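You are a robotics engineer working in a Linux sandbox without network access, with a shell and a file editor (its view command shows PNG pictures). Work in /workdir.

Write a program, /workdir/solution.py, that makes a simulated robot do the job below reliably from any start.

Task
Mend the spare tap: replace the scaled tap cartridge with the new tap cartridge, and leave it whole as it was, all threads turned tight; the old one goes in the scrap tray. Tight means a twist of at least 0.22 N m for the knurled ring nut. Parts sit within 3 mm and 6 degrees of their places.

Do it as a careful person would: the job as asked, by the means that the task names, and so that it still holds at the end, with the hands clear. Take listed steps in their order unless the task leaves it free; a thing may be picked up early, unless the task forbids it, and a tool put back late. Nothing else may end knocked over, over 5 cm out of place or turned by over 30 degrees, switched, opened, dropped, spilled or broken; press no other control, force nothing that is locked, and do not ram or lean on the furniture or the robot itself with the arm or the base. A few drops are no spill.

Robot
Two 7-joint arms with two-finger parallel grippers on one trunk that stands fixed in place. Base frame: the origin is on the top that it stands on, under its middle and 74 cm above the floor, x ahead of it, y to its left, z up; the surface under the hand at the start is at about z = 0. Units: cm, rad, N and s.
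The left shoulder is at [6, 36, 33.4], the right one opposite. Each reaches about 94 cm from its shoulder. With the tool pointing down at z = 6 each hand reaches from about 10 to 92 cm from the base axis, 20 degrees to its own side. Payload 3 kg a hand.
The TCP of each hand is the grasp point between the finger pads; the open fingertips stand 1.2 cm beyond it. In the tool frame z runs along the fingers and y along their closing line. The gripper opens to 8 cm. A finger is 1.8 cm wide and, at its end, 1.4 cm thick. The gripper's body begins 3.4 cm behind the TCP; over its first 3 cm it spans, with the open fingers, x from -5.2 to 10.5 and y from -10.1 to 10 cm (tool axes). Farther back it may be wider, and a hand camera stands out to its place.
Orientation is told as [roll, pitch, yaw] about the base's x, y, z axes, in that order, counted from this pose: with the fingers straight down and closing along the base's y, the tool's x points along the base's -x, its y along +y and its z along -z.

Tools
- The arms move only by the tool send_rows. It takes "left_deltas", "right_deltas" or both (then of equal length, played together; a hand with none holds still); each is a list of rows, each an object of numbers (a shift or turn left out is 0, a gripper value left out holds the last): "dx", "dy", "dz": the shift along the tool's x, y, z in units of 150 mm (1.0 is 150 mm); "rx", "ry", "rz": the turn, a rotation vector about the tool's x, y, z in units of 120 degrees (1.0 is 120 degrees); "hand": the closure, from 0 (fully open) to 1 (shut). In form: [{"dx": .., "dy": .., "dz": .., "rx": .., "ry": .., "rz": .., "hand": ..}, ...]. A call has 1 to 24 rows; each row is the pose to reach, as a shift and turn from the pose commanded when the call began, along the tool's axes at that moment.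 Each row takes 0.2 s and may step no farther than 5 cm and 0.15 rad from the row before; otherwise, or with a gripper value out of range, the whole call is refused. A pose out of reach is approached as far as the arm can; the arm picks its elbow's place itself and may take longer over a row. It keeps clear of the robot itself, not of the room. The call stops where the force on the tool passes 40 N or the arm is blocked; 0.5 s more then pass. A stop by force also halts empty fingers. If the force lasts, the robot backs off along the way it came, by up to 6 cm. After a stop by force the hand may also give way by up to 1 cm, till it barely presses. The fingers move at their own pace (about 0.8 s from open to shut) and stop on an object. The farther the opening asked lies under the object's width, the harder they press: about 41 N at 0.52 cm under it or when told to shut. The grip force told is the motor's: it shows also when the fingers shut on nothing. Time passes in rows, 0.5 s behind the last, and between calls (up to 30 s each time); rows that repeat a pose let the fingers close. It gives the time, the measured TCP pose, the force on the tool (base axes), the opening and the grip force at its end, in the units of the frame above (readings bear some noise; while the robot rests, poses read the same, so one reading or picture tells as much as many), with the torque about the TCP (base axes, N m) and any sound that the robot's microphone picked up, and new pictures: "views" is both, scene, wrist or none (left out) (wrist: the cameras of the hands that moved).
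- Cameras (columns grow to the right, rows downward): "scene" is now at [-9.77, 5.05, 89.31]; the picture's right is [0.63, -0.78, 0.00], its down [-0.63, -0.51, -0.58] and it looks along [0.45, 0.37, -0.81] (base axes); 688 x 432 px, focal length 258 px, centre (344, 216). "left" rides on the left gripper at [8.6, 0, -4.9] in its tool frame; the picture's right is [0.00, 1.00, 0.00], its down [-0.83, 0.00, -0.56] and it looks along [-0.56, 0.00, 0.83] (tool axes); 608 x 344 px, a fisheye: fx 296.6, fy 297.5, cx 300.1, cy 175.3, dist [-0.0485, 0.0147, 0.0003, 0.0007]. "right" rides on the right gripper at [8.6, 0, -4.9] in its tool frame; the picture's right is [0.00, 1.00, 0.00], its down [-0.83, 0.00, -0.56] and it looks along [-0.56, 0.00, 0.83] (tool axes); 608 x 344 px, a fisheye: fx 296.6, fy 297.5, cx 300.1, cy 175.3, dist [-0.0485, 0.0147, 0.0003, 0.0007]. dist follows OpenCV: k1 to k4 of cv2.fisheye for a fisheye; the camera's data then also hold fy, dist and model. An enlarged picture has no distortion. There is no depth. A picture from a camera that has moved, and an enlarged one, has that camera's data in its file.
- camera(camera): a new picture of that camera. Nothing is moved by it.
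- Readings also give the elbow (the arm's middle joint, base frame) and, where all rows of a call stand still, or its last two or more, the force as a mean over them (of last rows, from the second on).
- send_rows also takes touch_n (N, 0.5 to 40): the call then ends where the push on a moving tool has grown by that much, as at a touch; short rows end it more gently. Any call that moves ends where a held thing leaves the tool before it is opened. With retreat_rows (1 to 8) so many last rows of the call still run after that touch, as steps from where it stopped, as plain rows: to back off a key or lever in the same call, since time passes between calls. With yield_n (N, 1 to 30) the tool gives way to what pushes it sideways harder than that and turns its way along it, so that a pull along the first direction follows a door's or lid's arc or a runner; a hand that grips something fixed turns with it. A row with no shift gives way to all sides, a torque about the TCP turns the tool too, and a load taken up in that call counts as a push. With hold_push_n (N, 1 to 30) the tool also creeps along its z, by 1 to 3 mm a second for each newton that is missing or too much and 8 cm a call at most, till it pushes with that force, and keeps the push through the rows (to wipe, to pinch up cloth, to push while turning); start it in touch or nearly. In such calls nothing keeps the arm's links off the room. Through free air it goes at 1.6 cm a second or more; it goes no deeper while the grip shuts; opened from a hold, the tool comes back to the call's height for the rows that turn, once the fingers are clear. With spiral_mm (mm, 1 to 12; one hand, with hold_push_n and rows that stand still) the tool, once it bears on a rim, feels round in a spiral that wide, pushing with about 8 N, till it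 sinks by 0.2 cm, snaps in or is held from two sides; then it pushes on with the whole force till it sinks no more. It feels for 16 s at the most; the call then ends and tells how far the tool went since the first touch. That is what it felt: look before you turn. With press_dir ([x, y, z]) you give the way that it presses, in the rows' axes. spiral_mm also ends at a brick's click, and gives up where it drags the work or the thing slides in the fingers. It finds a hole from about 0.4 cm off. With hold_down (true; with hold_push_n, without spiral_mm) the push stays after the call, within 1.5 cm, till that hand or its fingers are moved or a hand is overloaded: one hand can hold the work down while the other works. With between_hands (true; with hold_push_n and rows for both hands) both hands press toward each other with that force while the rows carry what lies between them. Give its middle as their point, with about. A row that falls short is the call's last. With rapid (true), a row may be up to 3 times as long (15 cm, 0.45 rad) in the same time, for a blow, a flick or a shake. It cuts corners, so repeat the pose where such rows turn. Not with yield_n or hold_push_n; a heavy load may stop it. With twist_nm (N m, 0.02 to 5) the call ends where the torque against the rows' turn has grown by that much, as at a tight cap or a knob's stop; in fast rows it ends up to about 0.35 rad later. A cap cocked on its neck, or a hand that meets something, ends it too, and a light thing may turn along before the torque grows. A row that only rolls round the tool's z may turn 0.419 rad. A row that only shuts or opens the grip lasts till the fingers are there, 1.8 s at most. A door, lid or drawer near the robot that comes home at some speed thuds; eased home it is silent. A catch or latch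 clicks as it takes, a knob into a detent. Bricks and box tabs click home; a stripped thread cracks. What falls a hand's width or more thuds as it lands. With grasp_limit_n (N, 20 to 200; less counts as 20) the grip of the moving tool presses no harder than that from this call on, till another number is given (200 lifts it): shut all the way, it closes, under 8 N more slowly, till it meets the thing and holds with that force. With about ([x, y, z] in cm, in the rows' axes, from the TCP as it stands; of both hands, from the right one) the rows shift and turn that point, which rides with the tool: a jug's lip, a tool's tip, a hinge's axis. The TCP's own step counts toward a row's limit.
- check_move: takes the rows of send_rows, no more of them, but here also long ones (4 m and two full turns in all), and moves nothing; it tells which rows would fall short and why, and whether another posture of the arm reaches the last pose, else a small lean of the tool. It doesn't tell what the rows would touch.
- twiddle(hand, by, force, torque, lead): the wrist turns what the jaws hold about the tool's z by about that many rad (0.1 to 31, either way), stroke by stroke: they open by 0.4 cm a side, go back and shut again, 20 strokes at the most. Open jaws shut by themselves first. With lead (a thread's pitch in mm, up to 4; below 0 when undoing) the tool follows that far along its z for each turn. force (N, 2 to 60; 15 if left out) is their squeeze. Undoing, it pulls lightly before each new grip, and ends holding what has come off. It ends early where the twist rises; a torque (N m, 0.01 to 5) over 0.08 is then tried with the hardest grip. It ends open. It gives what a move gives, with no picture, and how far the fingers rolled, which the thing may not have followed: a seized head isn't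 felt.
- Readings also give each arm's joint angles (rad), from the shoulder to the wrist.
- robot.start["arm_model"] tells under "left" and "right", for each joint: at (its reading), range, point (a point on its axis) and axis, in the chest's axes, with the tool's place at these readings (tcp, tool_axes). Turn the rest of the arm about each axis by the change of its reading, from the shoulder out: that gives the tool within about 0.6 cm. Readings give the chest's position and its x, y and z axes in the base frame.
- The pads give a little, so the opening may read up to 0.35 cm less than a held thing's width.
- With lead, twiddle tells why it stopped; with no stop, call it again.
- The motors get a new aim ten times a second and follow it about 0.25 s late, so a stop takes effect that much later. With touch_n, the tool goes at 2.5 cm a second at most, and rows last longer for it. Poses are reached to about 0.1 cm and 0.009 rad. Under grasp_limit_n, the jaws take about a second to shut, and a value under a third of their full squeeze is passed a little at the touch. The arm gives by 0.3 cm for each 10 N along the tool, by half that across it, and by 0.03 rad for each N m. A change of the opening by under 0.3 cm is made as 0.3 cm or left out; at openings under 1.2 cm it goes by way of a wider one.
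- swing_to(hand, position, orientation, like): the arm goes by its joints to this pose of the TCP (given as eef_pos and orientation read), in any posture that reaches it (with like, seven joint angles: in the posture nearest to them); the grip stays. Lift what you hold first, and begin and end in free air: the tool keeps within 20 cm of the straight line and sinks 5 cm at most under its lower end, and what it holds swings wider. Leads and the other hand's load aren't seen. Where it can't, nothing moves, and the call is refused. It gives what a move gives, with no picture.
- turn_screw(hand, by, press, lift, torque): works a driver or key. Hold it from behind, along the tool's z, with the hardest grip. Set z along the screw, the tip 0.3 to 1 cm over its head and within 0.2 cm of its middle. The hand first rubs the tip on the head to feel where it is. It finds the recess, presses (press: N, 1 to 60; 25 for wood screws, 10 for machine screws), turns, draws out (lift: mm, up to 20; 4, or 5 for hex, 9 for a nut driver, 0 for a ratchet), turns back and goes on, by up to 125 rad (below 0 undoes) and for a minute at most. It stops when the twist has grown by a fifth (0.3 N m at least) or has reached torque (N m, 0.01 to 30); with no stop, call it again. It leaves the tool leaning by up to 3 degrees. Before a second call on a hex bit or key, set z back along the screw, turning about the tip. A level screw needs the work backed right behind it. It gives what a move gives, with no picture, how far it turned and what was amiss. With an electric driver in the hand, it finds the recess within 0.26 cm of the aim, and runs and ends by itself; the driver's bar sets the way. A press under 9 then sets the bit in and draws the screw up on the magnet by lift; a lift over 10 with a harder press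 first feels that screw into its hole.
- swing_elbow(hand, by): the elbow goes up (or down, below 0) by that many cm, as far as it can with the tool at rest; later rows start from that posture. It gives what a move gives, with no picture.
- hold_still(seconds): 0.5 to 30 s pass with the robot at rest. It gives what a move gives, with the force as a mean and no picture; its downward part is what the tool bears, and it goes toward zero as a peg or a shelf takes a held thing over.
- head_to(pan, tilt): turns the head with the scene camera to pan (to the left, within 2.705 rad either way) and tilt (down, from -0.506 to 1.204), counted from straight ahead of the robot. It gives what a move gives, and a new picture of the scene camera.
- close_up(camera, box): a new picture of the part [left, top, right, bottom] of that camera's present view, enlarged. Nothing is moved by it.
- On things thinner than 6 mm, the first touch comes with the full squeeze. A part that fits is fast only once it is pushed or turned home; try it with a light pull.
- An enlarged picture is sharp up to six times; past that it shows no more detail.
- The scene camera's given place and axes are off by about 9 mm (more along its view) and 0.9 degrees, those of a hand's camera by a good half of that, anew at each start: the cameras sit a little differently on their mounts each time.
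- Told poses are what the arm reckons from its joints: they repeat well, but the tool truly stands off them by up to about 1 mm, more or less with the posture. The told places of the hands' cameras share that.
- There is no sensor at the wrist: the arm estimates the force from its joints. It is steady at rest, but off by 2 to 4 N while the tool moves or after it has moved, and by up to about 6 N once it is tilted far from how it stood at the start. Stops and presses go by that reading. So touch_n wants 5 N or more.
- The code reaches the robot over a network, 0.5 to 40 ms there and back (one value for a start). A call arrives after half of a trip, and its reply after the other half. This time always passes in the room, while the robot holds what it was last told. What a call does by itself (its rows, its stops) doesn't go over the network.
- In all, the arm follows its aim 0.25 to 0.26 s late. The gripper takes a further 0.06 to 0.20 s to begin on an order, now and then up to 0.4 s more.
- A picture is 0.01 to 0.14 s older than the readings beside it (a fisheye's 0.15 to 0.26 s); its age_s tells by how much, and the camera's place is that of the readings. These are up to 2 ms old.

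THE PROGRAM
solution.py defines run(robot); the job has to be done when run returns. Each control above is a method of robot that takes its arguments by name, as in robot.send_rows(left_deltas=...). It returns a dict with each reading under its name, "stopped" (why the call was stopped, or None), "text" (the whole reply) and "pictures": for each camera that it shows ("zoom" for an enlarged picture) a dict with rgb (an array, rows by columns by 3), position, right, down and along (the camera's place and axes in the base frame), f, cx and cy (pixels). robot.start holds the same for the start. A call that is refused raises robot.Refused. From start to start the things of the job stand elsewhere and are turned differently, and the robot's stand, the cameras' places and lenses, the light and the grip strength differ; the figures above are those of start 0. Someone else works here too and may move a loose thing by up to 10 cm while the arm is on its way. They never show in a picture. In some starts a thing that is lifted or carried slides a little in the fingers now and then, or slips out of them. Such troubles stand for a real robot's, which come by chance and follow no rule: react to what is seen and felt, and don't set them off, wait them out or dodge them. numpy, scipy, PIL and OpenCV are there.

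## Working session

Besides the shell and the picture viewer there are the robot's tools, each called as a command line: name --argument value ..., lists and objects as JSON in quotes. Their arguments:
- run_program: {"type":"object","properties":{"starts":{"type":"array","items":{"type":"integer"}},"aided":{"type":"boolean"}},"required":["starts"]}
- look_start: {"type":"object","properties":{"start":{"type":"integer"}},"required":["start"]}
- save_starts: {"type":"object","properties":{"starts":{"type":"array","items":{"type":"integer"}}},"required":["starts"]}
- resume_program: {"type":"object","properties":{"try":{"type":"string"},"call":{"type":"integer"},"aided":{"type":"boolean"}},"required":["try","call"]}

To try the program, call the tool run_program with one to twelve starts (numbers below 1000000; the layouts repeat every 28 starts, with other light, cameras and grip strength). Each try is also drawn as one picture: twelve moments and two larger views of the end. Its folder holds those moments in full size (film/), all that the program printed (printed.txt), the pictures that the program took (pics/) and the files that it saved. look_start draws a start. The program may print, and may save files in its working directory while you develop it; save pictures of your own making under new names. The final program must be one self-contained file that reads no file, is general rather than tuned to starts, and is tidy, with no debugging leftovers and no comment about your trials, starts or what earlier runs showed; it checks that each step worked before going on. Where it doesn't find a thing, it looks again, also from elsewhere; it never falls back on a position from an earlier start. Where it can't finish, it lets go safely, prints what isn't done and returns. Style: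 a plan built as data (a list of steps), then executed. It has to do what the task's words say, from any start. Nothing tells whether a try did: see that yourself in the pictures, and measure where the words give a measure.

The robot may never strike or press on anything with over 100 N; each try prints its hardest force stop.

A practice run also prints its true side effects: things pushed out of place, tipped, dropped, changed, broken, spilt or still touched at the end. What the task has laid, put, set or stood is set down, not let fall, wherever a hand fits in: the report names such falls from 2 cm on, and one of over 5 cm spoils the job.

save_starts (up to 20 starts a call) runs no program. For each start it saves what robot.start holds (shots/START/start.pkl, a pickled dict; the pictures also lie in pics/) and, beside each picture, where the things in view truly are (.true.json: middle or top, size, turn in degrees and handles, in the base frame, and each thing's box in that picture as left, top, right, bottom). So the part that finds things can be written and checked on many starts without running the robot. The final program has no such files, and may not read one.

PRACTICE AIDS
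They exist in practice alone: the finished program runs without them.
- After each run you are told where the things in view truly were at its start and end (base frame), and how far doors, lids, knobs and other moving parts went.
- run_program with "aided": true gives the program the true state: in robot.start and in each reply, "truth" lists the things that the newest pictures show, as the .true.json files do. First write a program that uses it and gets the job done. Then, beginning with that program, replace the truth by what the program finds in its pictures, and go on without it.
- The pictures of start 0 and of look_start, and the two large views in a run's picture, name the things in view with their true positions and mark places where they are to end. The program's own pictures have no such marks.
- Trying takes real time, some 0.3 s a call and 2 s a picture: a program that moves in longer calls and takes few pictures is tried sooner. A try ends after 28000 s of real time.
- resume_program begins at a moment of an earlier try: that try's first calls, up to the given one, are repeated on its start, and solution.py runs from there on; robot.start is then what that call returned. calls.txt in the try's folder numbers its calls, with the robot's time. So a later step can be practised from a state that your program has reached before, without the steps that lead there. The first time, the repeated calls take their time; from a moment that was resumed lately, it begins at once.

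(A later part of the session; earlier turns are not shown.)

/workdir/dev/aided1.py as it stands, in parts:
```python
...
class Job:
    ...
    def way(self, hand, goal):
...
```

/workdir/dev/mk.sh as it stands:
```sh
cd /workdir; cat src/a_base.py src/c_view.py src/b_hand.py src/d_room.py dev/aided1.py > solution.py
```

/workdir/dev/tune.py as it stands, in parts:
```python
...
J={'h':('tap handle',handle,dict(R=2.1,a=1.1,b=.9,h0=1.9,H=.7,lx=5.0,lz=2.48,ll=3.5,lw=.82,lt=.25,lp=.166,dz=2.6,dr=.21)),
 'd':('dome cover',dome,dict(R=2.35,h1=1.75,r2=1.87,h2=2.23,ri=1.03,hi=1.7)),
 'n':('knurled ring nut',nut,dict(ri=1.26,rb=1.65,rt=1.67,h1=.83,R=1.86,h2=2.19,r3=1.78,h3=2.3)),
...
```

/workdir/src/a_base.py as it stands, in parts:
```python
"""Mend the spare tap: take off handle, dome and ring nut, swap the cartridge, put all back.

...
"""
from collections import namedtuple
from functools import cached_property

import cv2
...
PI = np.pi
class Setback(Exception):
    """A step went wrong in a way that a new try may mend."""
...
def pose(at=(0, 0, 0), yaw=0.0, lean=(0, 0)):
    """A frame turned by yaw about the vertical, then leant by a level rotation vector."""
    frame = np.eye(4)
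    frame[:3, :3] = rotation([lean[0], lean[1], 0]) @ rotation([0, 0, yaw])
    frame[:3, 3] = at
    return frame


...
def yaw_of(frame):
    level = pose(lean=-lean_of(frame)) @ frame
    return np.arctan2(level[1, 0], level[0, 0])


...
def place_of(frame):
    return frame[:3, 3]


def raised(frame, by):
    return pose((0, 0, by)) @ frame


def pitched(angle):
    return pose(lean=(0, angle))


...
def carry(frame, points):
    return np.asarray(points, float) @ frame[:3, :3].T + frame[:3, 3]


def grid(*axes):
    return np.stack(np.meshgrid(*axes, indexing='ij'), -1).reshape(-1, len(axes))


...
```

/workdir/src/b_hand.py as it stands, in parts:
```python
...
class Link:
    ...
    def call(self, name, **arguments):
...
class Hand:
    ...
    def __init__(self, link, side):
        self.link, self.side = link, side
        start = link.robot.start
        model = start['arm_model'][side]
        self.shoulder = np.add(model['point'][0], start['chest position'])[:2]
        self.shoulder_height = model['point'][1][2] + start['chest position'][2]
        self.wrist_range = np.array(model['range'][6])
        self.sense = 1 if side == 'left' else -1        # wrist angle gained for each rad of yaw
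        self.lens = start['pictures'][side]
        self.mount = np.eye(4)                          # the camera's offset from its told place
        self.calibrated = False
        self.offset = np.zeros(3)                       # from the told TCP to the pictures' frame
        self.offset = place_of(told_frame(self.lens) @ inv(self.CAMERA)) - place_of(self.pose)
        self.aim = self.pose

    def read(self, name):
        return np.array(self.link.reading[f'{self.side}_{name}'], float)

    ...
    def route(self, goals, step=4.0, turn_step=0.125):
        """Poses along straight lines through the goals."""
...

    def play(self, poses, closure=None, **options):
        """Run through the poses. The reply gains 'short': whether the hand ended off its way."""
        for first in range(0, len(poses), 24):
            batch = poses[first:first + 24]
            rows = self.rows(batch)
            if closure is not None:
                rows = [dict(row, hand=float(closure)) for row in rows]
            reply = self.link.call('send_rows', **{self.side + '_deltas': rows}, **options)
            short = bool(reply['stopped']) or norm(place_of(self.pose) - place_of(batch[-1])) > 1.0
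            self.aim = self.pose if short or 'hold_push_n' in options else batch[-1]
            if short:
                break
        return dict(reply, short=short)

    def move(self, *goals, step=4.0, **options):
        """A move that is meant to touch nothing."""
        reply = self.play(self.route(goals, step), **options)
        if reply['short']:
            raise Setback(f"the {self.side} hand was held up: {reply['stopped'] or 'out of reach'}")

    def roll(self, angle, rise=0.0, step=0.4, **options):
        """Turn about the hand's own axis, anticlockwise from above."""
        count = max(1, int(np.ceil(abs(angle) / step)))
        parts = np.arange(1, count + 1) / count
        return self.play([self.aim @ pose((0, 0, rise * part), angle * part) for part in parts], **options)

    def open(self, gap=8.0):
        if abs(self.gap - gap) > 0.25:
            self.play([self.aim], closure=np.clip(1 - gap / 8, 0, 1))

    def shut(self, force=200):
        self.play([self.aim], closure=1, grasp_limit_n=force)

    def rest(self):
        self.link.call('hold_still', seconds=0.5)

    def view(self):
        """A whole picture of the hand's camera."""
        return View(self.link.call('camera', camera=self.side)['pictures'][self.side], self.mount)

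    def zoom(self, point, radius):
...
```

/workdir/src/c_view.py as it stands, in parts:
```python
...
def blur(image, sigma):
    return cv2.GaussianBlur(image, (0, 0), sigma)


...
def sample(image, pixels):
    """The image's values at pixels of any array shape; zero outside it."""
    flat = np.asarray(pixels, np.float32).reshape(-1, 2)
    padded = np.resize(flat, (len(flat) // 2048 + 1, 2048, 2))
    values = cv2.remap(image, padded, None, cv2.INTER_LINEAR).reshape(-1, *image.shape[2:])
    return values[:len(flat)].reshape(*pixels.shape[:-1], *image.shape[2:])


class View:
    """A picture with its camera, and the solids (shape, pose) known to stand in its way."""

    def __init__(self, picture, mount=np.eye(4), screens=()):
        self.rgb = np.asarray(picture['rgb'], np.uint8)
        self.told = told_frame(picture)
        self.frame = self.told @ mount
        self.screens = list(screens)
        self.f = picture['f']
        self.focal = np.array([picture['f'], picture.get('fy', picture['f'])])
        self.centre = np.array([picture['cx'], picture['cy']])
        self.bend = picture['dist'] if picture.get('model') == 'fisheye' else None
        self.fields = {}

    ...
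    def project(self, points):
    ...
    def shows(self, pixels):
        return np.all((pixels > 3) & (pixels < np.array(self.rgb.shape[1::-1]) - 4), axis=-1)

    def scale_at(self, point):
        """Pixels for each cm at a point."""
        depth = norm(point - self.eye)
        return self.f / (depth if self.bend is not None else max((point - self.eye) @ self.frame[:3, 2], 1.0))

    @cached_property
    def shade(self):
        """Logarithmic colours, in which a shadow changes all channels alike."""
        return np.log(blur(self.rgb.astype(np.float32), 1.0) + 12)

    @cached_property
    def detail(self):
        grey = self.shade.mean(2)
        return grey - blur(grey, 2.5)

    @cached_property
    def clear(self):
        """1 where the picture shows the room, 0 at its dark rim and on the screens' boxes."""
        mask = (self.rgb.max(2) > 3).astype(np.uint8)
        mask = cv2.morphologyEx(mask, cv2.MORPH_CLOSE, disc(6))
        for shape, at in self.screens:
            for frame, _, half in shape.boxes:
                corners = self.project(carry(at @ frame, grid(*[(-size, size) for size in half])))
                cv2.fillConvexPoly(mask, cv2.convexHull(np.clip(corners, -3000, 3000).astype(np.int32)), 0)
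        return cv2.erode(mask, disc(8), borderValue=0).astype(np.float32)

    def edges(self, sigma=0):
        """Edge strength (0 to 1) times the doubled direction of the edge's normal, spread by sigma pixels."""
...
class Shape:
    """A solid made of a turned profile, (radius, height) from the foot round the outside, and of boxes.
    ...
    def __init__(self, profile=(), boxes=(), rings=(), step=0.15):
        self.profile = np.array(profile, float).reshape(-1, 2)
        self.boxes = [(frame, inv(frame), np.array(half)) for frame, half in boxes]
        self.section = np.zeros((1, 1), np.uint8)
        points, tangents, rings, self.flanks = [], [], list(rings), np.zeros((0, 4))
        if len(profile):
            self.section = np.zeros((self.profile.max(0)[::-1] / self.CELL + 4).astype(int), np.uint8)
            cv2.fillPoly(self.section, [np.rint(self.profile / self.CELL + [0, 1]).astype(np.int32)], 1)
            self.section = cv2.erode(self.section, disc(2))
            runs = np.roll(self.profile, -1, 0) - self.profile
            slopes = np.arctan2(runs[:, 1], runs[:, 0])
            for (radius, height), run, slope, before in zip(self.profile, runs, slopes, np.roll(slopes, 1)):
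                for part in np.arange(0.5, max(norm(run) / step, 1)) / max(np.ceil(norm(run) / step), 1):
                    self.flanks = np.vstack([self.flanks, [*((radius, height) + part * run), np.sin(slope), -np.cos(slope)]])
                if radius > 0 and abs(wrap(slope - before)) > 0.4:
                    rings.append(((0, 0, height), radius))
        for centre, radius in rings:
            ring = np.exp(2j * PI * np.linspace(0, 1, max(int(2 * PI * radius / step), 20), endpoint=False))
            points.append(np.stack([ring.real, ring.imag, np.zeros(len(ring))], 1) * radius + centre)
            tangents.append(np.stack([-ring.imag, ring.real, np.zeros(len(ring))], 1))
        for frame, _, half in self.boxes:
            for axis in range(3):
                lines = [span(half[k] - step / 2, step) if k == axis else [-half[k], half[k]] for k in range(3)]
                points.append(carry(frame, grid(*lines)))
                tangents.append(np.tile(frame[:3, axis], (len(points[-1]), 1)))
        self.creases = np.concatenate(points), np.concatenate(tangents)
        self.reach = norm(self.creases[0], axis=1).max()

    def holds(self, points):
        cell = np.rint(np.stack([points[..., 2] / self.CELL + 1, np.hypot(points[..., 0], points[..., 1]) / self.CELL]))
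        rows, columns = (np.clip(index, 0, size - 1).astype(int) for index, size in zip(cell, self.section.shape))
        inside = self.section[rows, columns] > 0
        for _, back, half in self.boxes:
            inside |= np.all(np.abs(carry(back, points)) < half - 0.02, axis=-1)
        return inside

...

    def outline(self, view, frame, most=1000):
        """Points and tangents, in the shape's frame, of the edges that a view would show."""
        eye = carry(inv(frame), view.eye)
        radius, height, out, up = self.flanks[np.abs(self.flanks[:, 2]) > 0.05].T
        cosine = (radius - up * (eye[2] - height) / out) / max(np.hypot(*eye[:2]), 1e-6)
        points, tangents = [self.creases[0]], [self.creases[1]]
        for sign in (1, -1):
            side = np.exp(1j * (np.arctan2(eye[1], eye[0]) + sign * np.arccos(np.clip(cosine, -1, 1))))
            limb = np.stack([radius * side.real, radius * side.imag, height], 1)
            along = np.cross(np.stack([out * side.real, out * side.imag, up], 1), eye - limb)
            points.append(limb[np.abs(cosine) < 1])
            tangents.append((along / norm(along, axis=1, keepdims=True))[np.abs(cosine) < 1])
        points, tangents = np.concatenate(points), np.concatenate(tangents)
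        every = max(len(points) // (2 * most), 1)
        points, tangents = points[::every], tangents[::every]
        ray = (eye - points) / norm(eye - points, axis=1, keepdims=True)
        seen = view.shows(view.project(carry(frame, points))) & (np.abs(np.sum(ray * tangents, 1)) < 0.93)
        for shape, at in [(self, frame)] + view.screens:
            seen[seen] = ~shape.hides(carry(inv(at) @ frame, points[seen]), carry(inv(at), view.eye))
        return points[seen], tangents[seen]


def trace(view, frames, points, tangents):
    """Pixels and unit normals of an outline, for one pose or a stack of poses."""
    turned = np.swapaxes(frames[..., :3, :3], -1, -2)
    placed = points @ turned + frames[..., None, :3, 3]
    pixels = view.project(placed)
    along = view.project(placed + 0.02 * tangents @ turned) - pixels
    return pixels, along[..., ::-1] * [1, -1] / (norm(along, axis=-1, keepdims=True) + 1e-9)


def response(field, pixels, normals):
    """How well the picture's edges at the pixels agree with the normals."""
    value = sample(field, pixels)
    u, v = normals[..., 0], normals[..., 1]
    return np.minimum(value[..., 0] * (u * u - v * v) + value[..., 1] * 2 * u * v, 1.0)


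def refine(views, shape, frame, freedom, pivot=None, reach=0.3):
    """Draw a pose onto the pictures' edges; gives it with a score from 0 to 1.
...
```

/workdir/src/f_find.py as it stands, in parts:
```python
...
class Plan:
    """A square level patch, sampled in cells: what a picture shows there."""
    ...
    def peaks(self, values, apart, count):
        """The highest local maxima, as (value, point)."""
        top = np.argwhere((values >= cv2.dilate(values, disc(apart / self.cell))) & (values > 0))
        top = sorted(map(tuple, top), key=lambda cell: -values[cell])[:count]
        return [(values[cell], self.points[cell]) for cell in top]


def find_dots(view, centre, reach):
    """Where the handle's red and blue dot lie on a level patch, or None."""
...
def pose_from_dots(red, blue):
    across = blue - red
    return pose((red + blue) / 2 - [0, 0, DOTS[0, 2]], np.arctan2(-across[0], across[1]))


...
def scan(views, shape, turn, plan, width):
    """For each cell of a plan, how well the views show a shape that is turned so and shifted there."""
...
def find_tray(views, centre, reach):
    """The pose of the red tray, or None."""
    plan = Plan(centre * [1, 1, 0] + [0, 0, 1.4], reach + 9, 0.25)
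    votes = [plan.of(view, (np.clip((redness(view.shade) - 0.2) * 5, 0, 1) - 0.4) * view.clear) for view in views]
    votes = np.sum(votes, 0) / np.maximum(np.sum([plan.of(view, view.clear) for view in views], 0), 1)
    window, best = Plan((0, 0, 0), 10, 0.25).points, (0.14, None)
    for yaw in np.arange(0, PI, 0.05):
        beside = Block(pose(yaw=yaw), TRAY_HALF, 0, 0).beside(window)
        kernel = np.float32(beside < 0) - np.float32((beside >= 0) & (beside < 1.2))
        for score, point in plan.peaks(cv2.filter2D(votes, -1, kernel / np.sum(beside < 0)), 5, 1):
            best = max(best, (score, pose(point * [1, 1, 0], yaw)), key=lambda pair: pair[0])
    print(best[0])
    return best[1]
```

View /workdir/pics/m1.png

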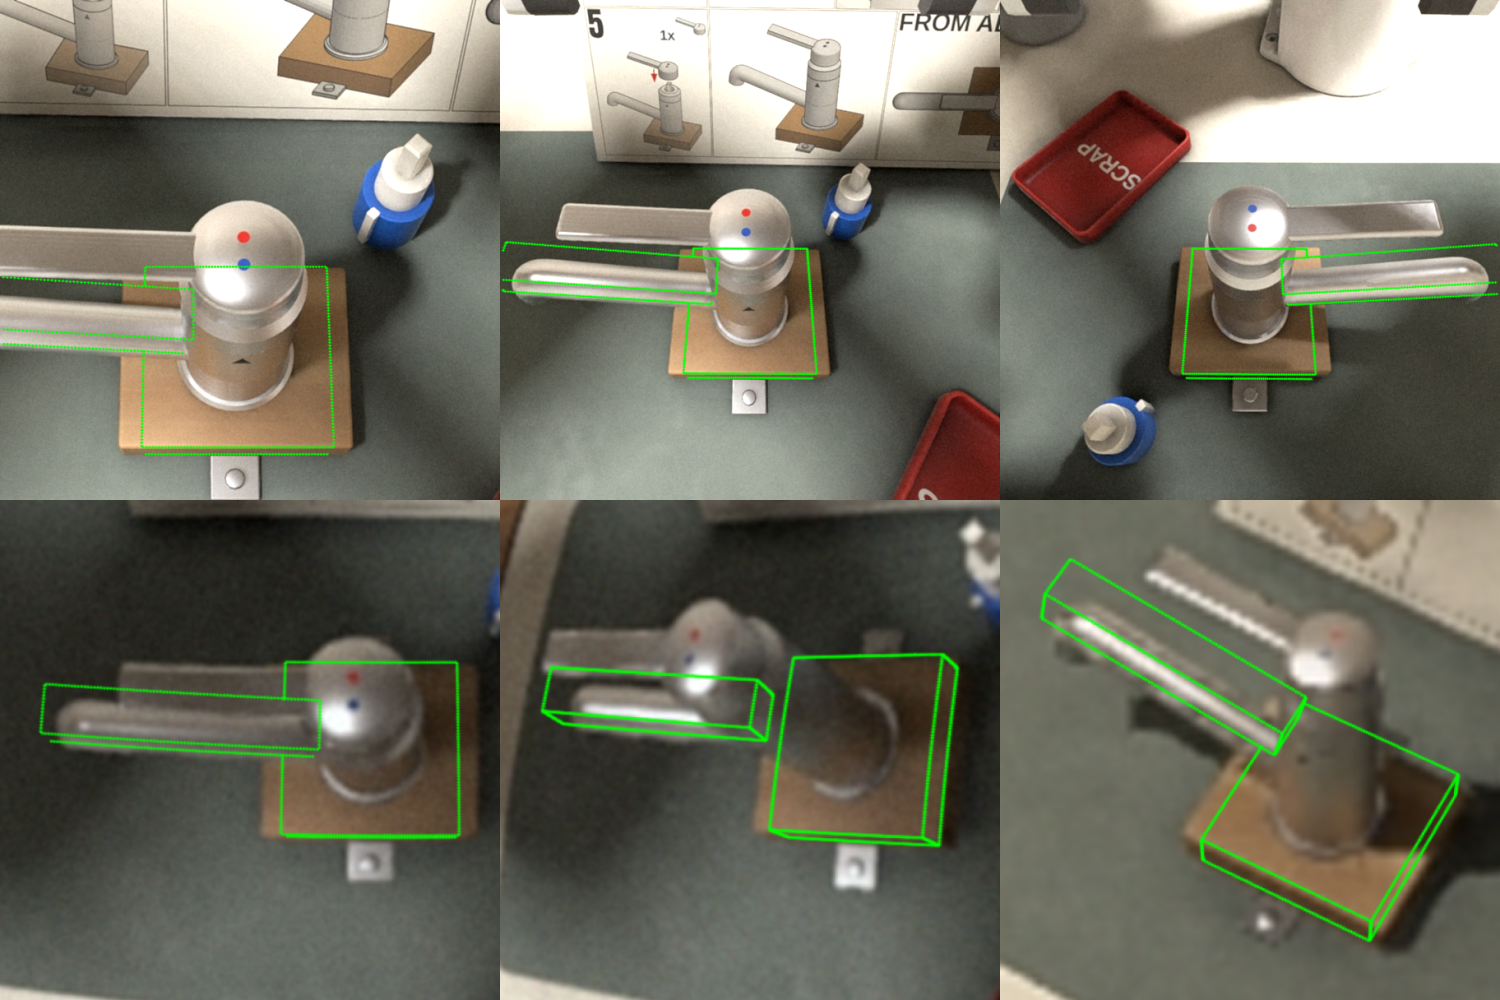

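```bash
cd /workdir && python3 - <<'E'
s=open('src/c_view.py').read()
# hulls for the clear mask
s=s.replace('''        """1 where the picture shows the room, 0 at its dark rim and on the screens' boxes."""''','''        """1 where the picture shows the room, 0 at its dark rim and on the screens."""''')
s=s.replace('''            for frame, _, half in shape.boxes:
                corners = self.project(carry(at @ frame, grid(*[(-size, size) for size in half])))
''','''            for piece in shape.pieces:
                corners = self.project(carry(at, piece))
''')
s=s.replace('''        for frame, _, half in self.boxes:
            for axis in range(3):''','''        self.pieces = [np.concatenate(points)] if points else []
        for frame, _, half in self.boxes:
            self.pieces.append(carry(frame, grid(*[(-size, size) for size in half])))
            for axis in range(3):''')
s=s.replace("def outline(self, view, frame, most=1000):","def outline(self, view, frame, most=1000, screens=()):")
s=s.replace("for shape, at in [(self, frame)] + view.screens:","for shape, at in [(self, frame), *view.screens, *screens]:")
s=s.replace('''def trace(view, frames,''','''class Group:
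    """Shapes that keep their places in one frame, among other solids (shape, pose) that may hide them."""

    def __init__(self, members, screens=()):
        self.members, self.screens = list(members), list(screens)

    def outline(self, view, frame, most=1000):
        points, tangents = [], []
        for shape, at in self.members:
            others = [(other, frame @ place) for other, place in self.members if other is not shape]
            own, along = shape.outline(view, frame @ at, most, others + self.screens)
            points.append(carry(at, own))
            tangents.append(along @ at[:3, :3].T)
        return np.concatenate(points), np.concatenate(tangents)


def trace(view, frames,''')
s=s.replace('''    """A picture with its camera, and the solids (shape, pose) known to stand in its way."""''','''    """A picture with its camera, and the solids (shape, pose) that the hand carries before it."""''')
open('src/c_view.py','w').write(s)
s=open('src/a_base.py').read()
s=s.replace("from collections import namedtuple\n","from collections import namedtuple\nfrom dataclasses import dataclass, replace\n")
s=s.replace('''def raised(frame, by):''','''def apart(one, other):
    """The level distance between two frames."""
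    return norm((place_of(one) - place_of(other))[:2])


def raised(frame, by):''')
open('src/a_base.py','w').write(s)
s=open('src/f_find.py').read()
s=s.replace("    print(best[0])\n","").replace("(0.14, None)","(0.2, None)")
s=s.replace("(redness(view.shade) - 0.2)","(redness(view.tints) - 0.2)")
s+='''

def find_turn(views, part, frame):
    """The yaw of a standing part at which its key or lever shows best."""
    marks = Group([(Shape(boxes=[(at, half) for at, _, half in part.shape.boxes]), np.eye(4))], [(part.round, frame)])

    def evidence(turned):
        total = 0
        for view in views:
            field = view.edges(max(round(0.1 * view.scale_at(place_of(frame))), 1))
            total += np.sum(response(field, *trace(view, turned, *marks.outline(view, turned))) - 0.12)
        return total

    return max((frame @ pose(yaw=yaw) for yaw in np.arange(0, 2 * PI, 0.09)), key=evidence)


def colour_match(views, part, points):
    """From 0.1 to 1: how well the colour round the points is that of the part."""
    if part.tint is None:
        return np.ones(points.shape[:-1])
    found = []
    for view in views:
        scale = view.scale_at(points.reshape(-1, 3).mean(0))
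        near = cv2.dilate(blur(part.tint(view.tints), max(0.1 * scale, 1)), np.ones((int(3 * scale),) * 2, np.uint8))
        found.append(sample(near, view.project(points)))
    return np.clip((np.sort(found, 0)[len(found) // 2:].mean(0) - 0.25) / 0.45, 0.1, 1)


def find_standing(views, part, centre, reach, screens):
    """Likely poses of a part that stands upright on the table, as (score, pose)."""
    if part is HANDLE:
        sightings = [find_dots(view, centre + [0, 0, DOTS[0, 2]], reach) for view in views]
        guesses = [pose_from_dots(*dots) for dots in sightings if dots is not None]
    else:
        plan = Plan(centre, reach, 0.3)
        scores = scan(views, part.round, np.eye(4), plan, 0.18) * colour_match(views, part, plan.points + [0, 0, 2])
        guesses = [pose(place) for _, place in plan.peaks(scores, 2, 3)]
    found = []
    for frame in guesses:
        if part.keyed and part is not HANDLE:
            frame, score = refine(views, Group([(part.round, np.eye(4))], screens), frame, STANDING * [1, 1, 1, 0, 0, 0])
            frame = find_turn(views, part, frame) if score > 0.12 else frame
        frame, score = refine(views, part.among(screens), frame, part.limit(STANDING))
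        found.append((score * colour_match(views, part, carry(frame, [[0, 0, 2]]))[0] ** 0.5, frame))
    return found
'''
open('src/f_find.py','w').write(s)
s=open('src/c_view.py').read()
s=s.replace('''    @cached_property
    def detail(self):''','''    @cached_property
    def tints(self):
        """The same without the colour cast of camera and light."""
        return self.shade - self.cast

    @cached_property
    def detail(self):''')
s=s.replace("def __init__(self, picture, mount=np.eye(4), screens=()):","def __init__(self, picture, mount=np.eye(4), screens=(), cast=(0, 0, 0)):")
s=s.replace("        self.screens = list(screens)\n        self.f =","        self.screens, self.cast = list(screens), np.float32(cast)\n        self.f =")
open('src/c_view.py','w').write(s)
E
cat > src/e_parts.py <<'E'
# ---------------------------------------------------------------- the parts

@dataclass(eq=False)
class Part:
    name: str
    shape: Shape
    seat: np.ndarray        # its pose in the tap's frame
    grips: list             # (height of the TCP, width, yaws of the hand); the first serves for mounting
    tint: object = None     # a measure of its colour

    def __post_init__(self):
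        self.keyed = bool(self.shape.boxes)
        self.round = Shape(self.shape.profile)
        self.points = self.shape.creases[0][::3]
        self.height = self.points[:, 2].max()

    def limit(self, freedom):
        """A freedom of movement, without the yaw if that does not show."""
        return np.array(freedom) * [1, 1, 1, 1, 1, self.keyed]

    def among(self, screens):
        return Group([(self.shape, np.eye(4))], screens)


def box(at, half, pitch=0.0):
    return pose(at) @ pitched(pitch), half


def finger_shape(gap):
    return Shape(boxes=[box((0, side * (gap / 2 + out), z), half) for side in (1, -1) for out, z, half in
                        ((0.7, -0.15, (0.9, 0.7, 1.05)), (1.8, 1.5, (1.05, 0.8, 0.6)), (2.6, 2.9, (1.05, 0.9, 0.8)))],
                 step=0.6)


def redness(tints):
    return tints[..., 0] - tints[..., 1] - np.abs(tints[..., 1] - tints[..., 2])


def blueness(tints):
    return tints[..., 2] - tints[..., 0]


def yellowness(tints):
    return tints[..., 1] - tints[..., 2]


ALL_ROUND, SQUARE = np.arange(12) * PI / 6, np.arange(4) * PI / 2
DOTS = np.array([(0, -0.5, 2.6), (0, 0.5, 2.6)])        # the red and the blue dot on the handle
HUB = [(2.1, 0)] + [(2.1 * np.cos(a) ** 0.8, 1.91 + 0.7 * np.sin(a) ** 0.9) for a in np.linspace(0, PI / 2, 24)]

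HANDLE = Part('handle', Shape([(0, 0)] + HUB, [box((4.96, 0, 2.58), (3.4, 0.87, 0.18), -0.16)],
                              [(dot, 0.21) for dot in DOTS]),
              pose((0, 0, 13.4)), [(1.6, 4.17, [0, 0.3, -0.3]), (1.6, 4.17, [0.6, -0.6, PI, PI + 0.5, PI - 0.5])])
DOME = Part('dome cover', Shape([(2.1, 0), (2.37, 0), (2.37, 1.73), (1.88, 2.21), (1.04, 2.21), (1.04, 1.65),
                                 (2.1, 1.65)]),
            pose((0, 0, 11.2)), [(1.6, 4.66, ALL_ROUND)])
NUT = Part('ring nut', Shape([(1.27, 0), (1.57, 0), (1.64, 0.83), (1.86, 0.83), (1.86, 2.19), (1.81, 2.33),
                              (1.27, 2.33)]),
           pose((0, 0, 10.4)), [(2.3, 3.76, ALL_ROUND)], yellowness)
NEW = Part('new cartridge', Shape([(0, 0), (1.75, 0), (1.75, 3.74), (1.2, 3.74), (1.2, 5.89), (1.1, 5.99), (0, 5.99)],
                                  [box((0, 0, 7.14), (0.45, 0.45, 1.14)), box((1.81, 0, 2.09), (0.25, 0.24, 1.66))]),
           pose((0, 0, 6.6), PI / 2), [(7.6, 0.85, SQUARE), (5.5, 2.37, ALL_ROUND)], blueness)
OLD = replace(NEW, name='scaled cartridge', tint=None)

BODY = Shape([(1.8, 8.6), (2.35, 8.6), (2.35, 11.2), (1.8, 11.2)])
BASE = Shape([(0, 2), (2.35, 2), (2.35, 8.6), (0, 8.6)], [box((0, 0, 1), (5.5, 4.5, 1))], step=0.3)
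SPOUT = Shape(boxes=[box((8.4, 0, 7.4), (6.3, 1.1, 1.1), -0.2)], step=0.6)
TAP_TOP = 15.0                      # of the cartridge's stem
THREAD, PITCH = 0.45, 0.15          # the ring nut's travel, and its share for each turn
TRAY_HALF, TRAY_FLOOR = (6.75, 5.0), 0.4

STANDING = np.array([0.5, 0.5, 0.03, 0, 0, 0.1])        # how a part on the table may differ from a guess


E
cat > src/d_room.py <<'E'
# ---------------------------------------------------------------- room for the hand

class Block:
    """An obstacle: a rounded rectangle in plan, solid from the table up to its top."""

    def __init__(self, frame, half, radius, top):
        self.back = inv(pose((*place_of(frame)[:2], 0), yaw_of(frame)))
        self.half, self.radius, self.top = np.array(half, float), radius, top

    def beside(self, points):
        over = np.abs(carry(self.back, points)[..., :2]) - self.half
        return norm(np.maximum(over, 0), axis=-1) + np.minimum(over.max(-1), 0) - self.radius

    def distance(self, points):
        side, above = self.beside(points), points[..., 2] - self.top
        return np.hypot(np.maximum(side, 0), np.maximum(above, 0)) + np.minimum(np.maximum(side, above), 0)


class Heap:
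    """An obstacle known by points on it, each the top of a column that stands on the table."""

    def __init__(self, points, margin):
        cells = np.unique(np.round(points / 0.5), axis=0) * 0.5
        columns = [cells[cells[:, 2] >= drop] - [0, 0, drop] for drop in np.arange(0, cells[:, 2].max() + 0.1)]
        self.tree = cKDTree(np.unique(np.concatenate(columns), axis=0))
        self.feet = cKDTree(cells[:, :2])
        self.margin, self.top = margin, cells[:, 2].max()

    def beside(self, points):
        return self.feet.query(points[..., :2])[0] - self.margin

    def distance(self, points):
        return np.minimum(self.tree.query(points, distance_upper_bound=4)[0], 4) - self.margin


def clearance(obstacles, points):
    """The least distance between points and obstacles, counted up to 3 cm."""
    return min(obstacle.distance(points[points[:, 2] < obstacle.top + 3]).min(initial=3.0) for obstacle in obstacles)


def slab(xs, ys, z, step=1.0):
    return grid(*[np.linspace(a, b, int(np.ceil(abs(b - a) / step)) + 1) for a, b in (xs, ys)], [z])


HAND_BODY = np.concatenate([
    slab((-3.2, 3.2), (-10.1, 10.1), 3.4, 1.3),         # the gripper's body
    slab((3.2, 5.2), (-2.2, 2.2), 3.4),                 # the box on its back
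    slab((-11.5, -3.2), (-2.2, 2.2), 3.6, 1.3),         # the camera
    slab((-7.0, 7.0), (-8.0, 8.0), 11.0, 2.7)])         # the wrist


def hand_points(gap):
    """Points all over the underside of a hand."""
    inner = gap / 2
    finger = np.concatenate([slab((-0.9, 0.9), (inner, inner + 1.4), -1.2, 0.9),
                             slab((-1.0, 1.0), (inner + 1.2, inner + 2.2), 1.0),
                             slab((-1.0, 1.0), (inner + 2.2, inner + 3.2), 2.4)])
    return np.concatenate([HAND_BODY, finger, finger * [1, -1, 1]])


E
python3 - <<'E'
s=open('/workdir/src/b_hand.py').read()
a=s.index("    def play(")
s=s[:a]+'''    def play(self, poses, closure=None, **options):
        """Run through the poses. The reply gains 'short': whether the hand ended off its way."""
        for first in range(0, len(poses), 24):
            batch = poses[first:first + 24]
            rows = self.rows(batch)
            if closure is not None:
                rows = [dict(row, hand=float(closure)) for row in rows]
            reply = self.link.call('send_rows', **{self.side + '_deltas': rows}, **options)
            short = bool(reply['stopped']) or 'out of reach' in reply['text']
            self.aim = self.pose if short or 'hold_push_n' in options else batch[-1]
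            if short:
                break
        if self.part and not self.grips():
            raise Setback(f'the {self.part.name} left the fingers')
        return dict(reply, short=short)

    def move(self, *goals, step=4.0, **options):
        """A move that is meant to touch nothing."""
        reply = self.play(self.route(goals, step), **options)
        if reply['short']:
            raise Setback(f"the {self.side} hand was held up: {reply['stopped'] or 'out of reach'}")

    def settle(self, goal):
        """Make up for what a free hand is still off its goal."""
        self.aim = self.pose
        if norm(place_of(goal) - place_of(self.aim)) > 0.05:
            self.move(goal, step=1.0)

    def feel(self, goal, force, step):
        """Go toward a pose until something is touched; tells whether it was."""
        return bool(self.play(self.route([goal], step), touch_n=force)['stopped'])

    def press(self, force, **options):
        return self.play([self.aim] * 4, hold_push_n=force, **options)

    def roll(self, angle, rise=0.0, step=0.4, **options):
        """Turn about the hand's own axis, anticlockwise from above."""
        count = max(1, int(np.ceil(abs(angle) / step)))
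        parts = np.arange(1, count + 1) / count
        return self.play([self.aim @ pose((0, 0, rise * part), angle * part) for part in parts], **options)

    def open(self, gap=8.0):
        self.part = None
        if abs(self.gap - gap) > 0.25:
            self.play([self.aim], closure=np.clip(1 - gap / 8, 0, 1))
        if norm(place_of(self.pose) - place_of(self.aim)) > 0.15:
            self.aim = self.pose

    def shut(self, force=200):
        self.play([self.aim], closure=1, grasp_limit_n=force)

    def grips(self):
        return abs(self.gap - self.width) < 0.45

    def points(self, wider=0.0):
        """Points on the hand and on what it holds."""
        load = [carry(self.load, self.part.points)] if self.part else []
        return np.concatenate([hand_points(self.gap + wider)] + load)

    def picture(self, name, **arguments):
        """A view taken at rest."""
        if self.link.reading is not self.rested:
            self.rested = self.link.call('hold_still', seconds=0.5)
        picture = next(iter(self.link.call(name, camera=self.side, **arguments)['pictures'].values()))
        screens = [(finger_shape(self.gap), self.pose)]
        if self.part:
            screens.append((self.part.shape, self.pose @ self.load))
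        return View(picture, self.mount, screens, self.cast)

    def view(self):
        return self.picture('camera')

    def zoom(self, point, radius):
        """An enlarged view of a ball round a point."""
        eye = View(self.lens)
        eye.frame = self.pose @ self.CAMERA @ self.mount
        height, width = self.lens['rgb'].shape[:2]
        half = int(np.clip(eye.f * radius / norm(point - place_of(eye.frame)), 50, height // 2 - 1))
        u, v = np.clip(eye.project(point), half, [width - half, height - half]).astype(int).tolist()
        return self.picture('close_up', box=[u - half, v - half, u + half, v + half])


'''
s=s.replace('''        self.calibrated = False
''','''        self.calibrated = False
        first = View(self.lens)
        self.cast = np.median(first.shade[first.clear > 0], 0)
        self.rested = None                              # the reading after the last pause
        self.part, self.load, self.width = None, None, 0.0      # what it holds, its pose in the hand, its width
''')
open('/workdir/src/b_hand.py','w').write(s)
E
cd dev; python3 - <<'E'
import pickle,numpy as np,cv2
for s in range(0,28,3):
    st=pickle.load(open(f'../shots/{s}/start.pkl','rb')); o=[]
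    for k in('left','right'):
        sh=np.log(st['pictures'][k]['rgb'].astype(float)+12); m=np.median(sh[st['pictures'][k]['rgb'].max(2)>3],0); o.append((m-m[1]).round(2))
    print(s,o)
E
```

```text
0 [array([ 0.13,  0.  , -0.17]), array([ 0.1 ,  0.  , -0.18])]
3 [array([ 0.17,  0.  , -0.18]), array([ 0.12,  0.  , -0.21])]
6 [array([ 0.1 ,  0.  , -0.15]), array([ 0.02,  0.  , -0.16])]
9 [array([ 0.11,  0.  , -0.08]), array([ 0.02,  0.  , -0.07])]
12 [array([ 0.13,  0.  , -0.15]), array([ 0.07,  0.  , -0.16])]
15 [array([ 0.09,  0.  , -0.06]), array([-0.02,  0.  , -0.03])]
18 [array([ 0.14,  0.  , -0.14]), array([ 0.09,  0.  , -0.14])]
21 [array([ 0.12,  0.  , -0.14]), array([ 0.1 ,  0.  , -0.16])]
24 [array([ 0.1 ,  0.  , -0.15]), array([ 0.08,  0.  , -0.2 ])]
27 [array([ 0.07,  0.  , -0.13]), array([ 0.06,  0.  , -0.16])]
```

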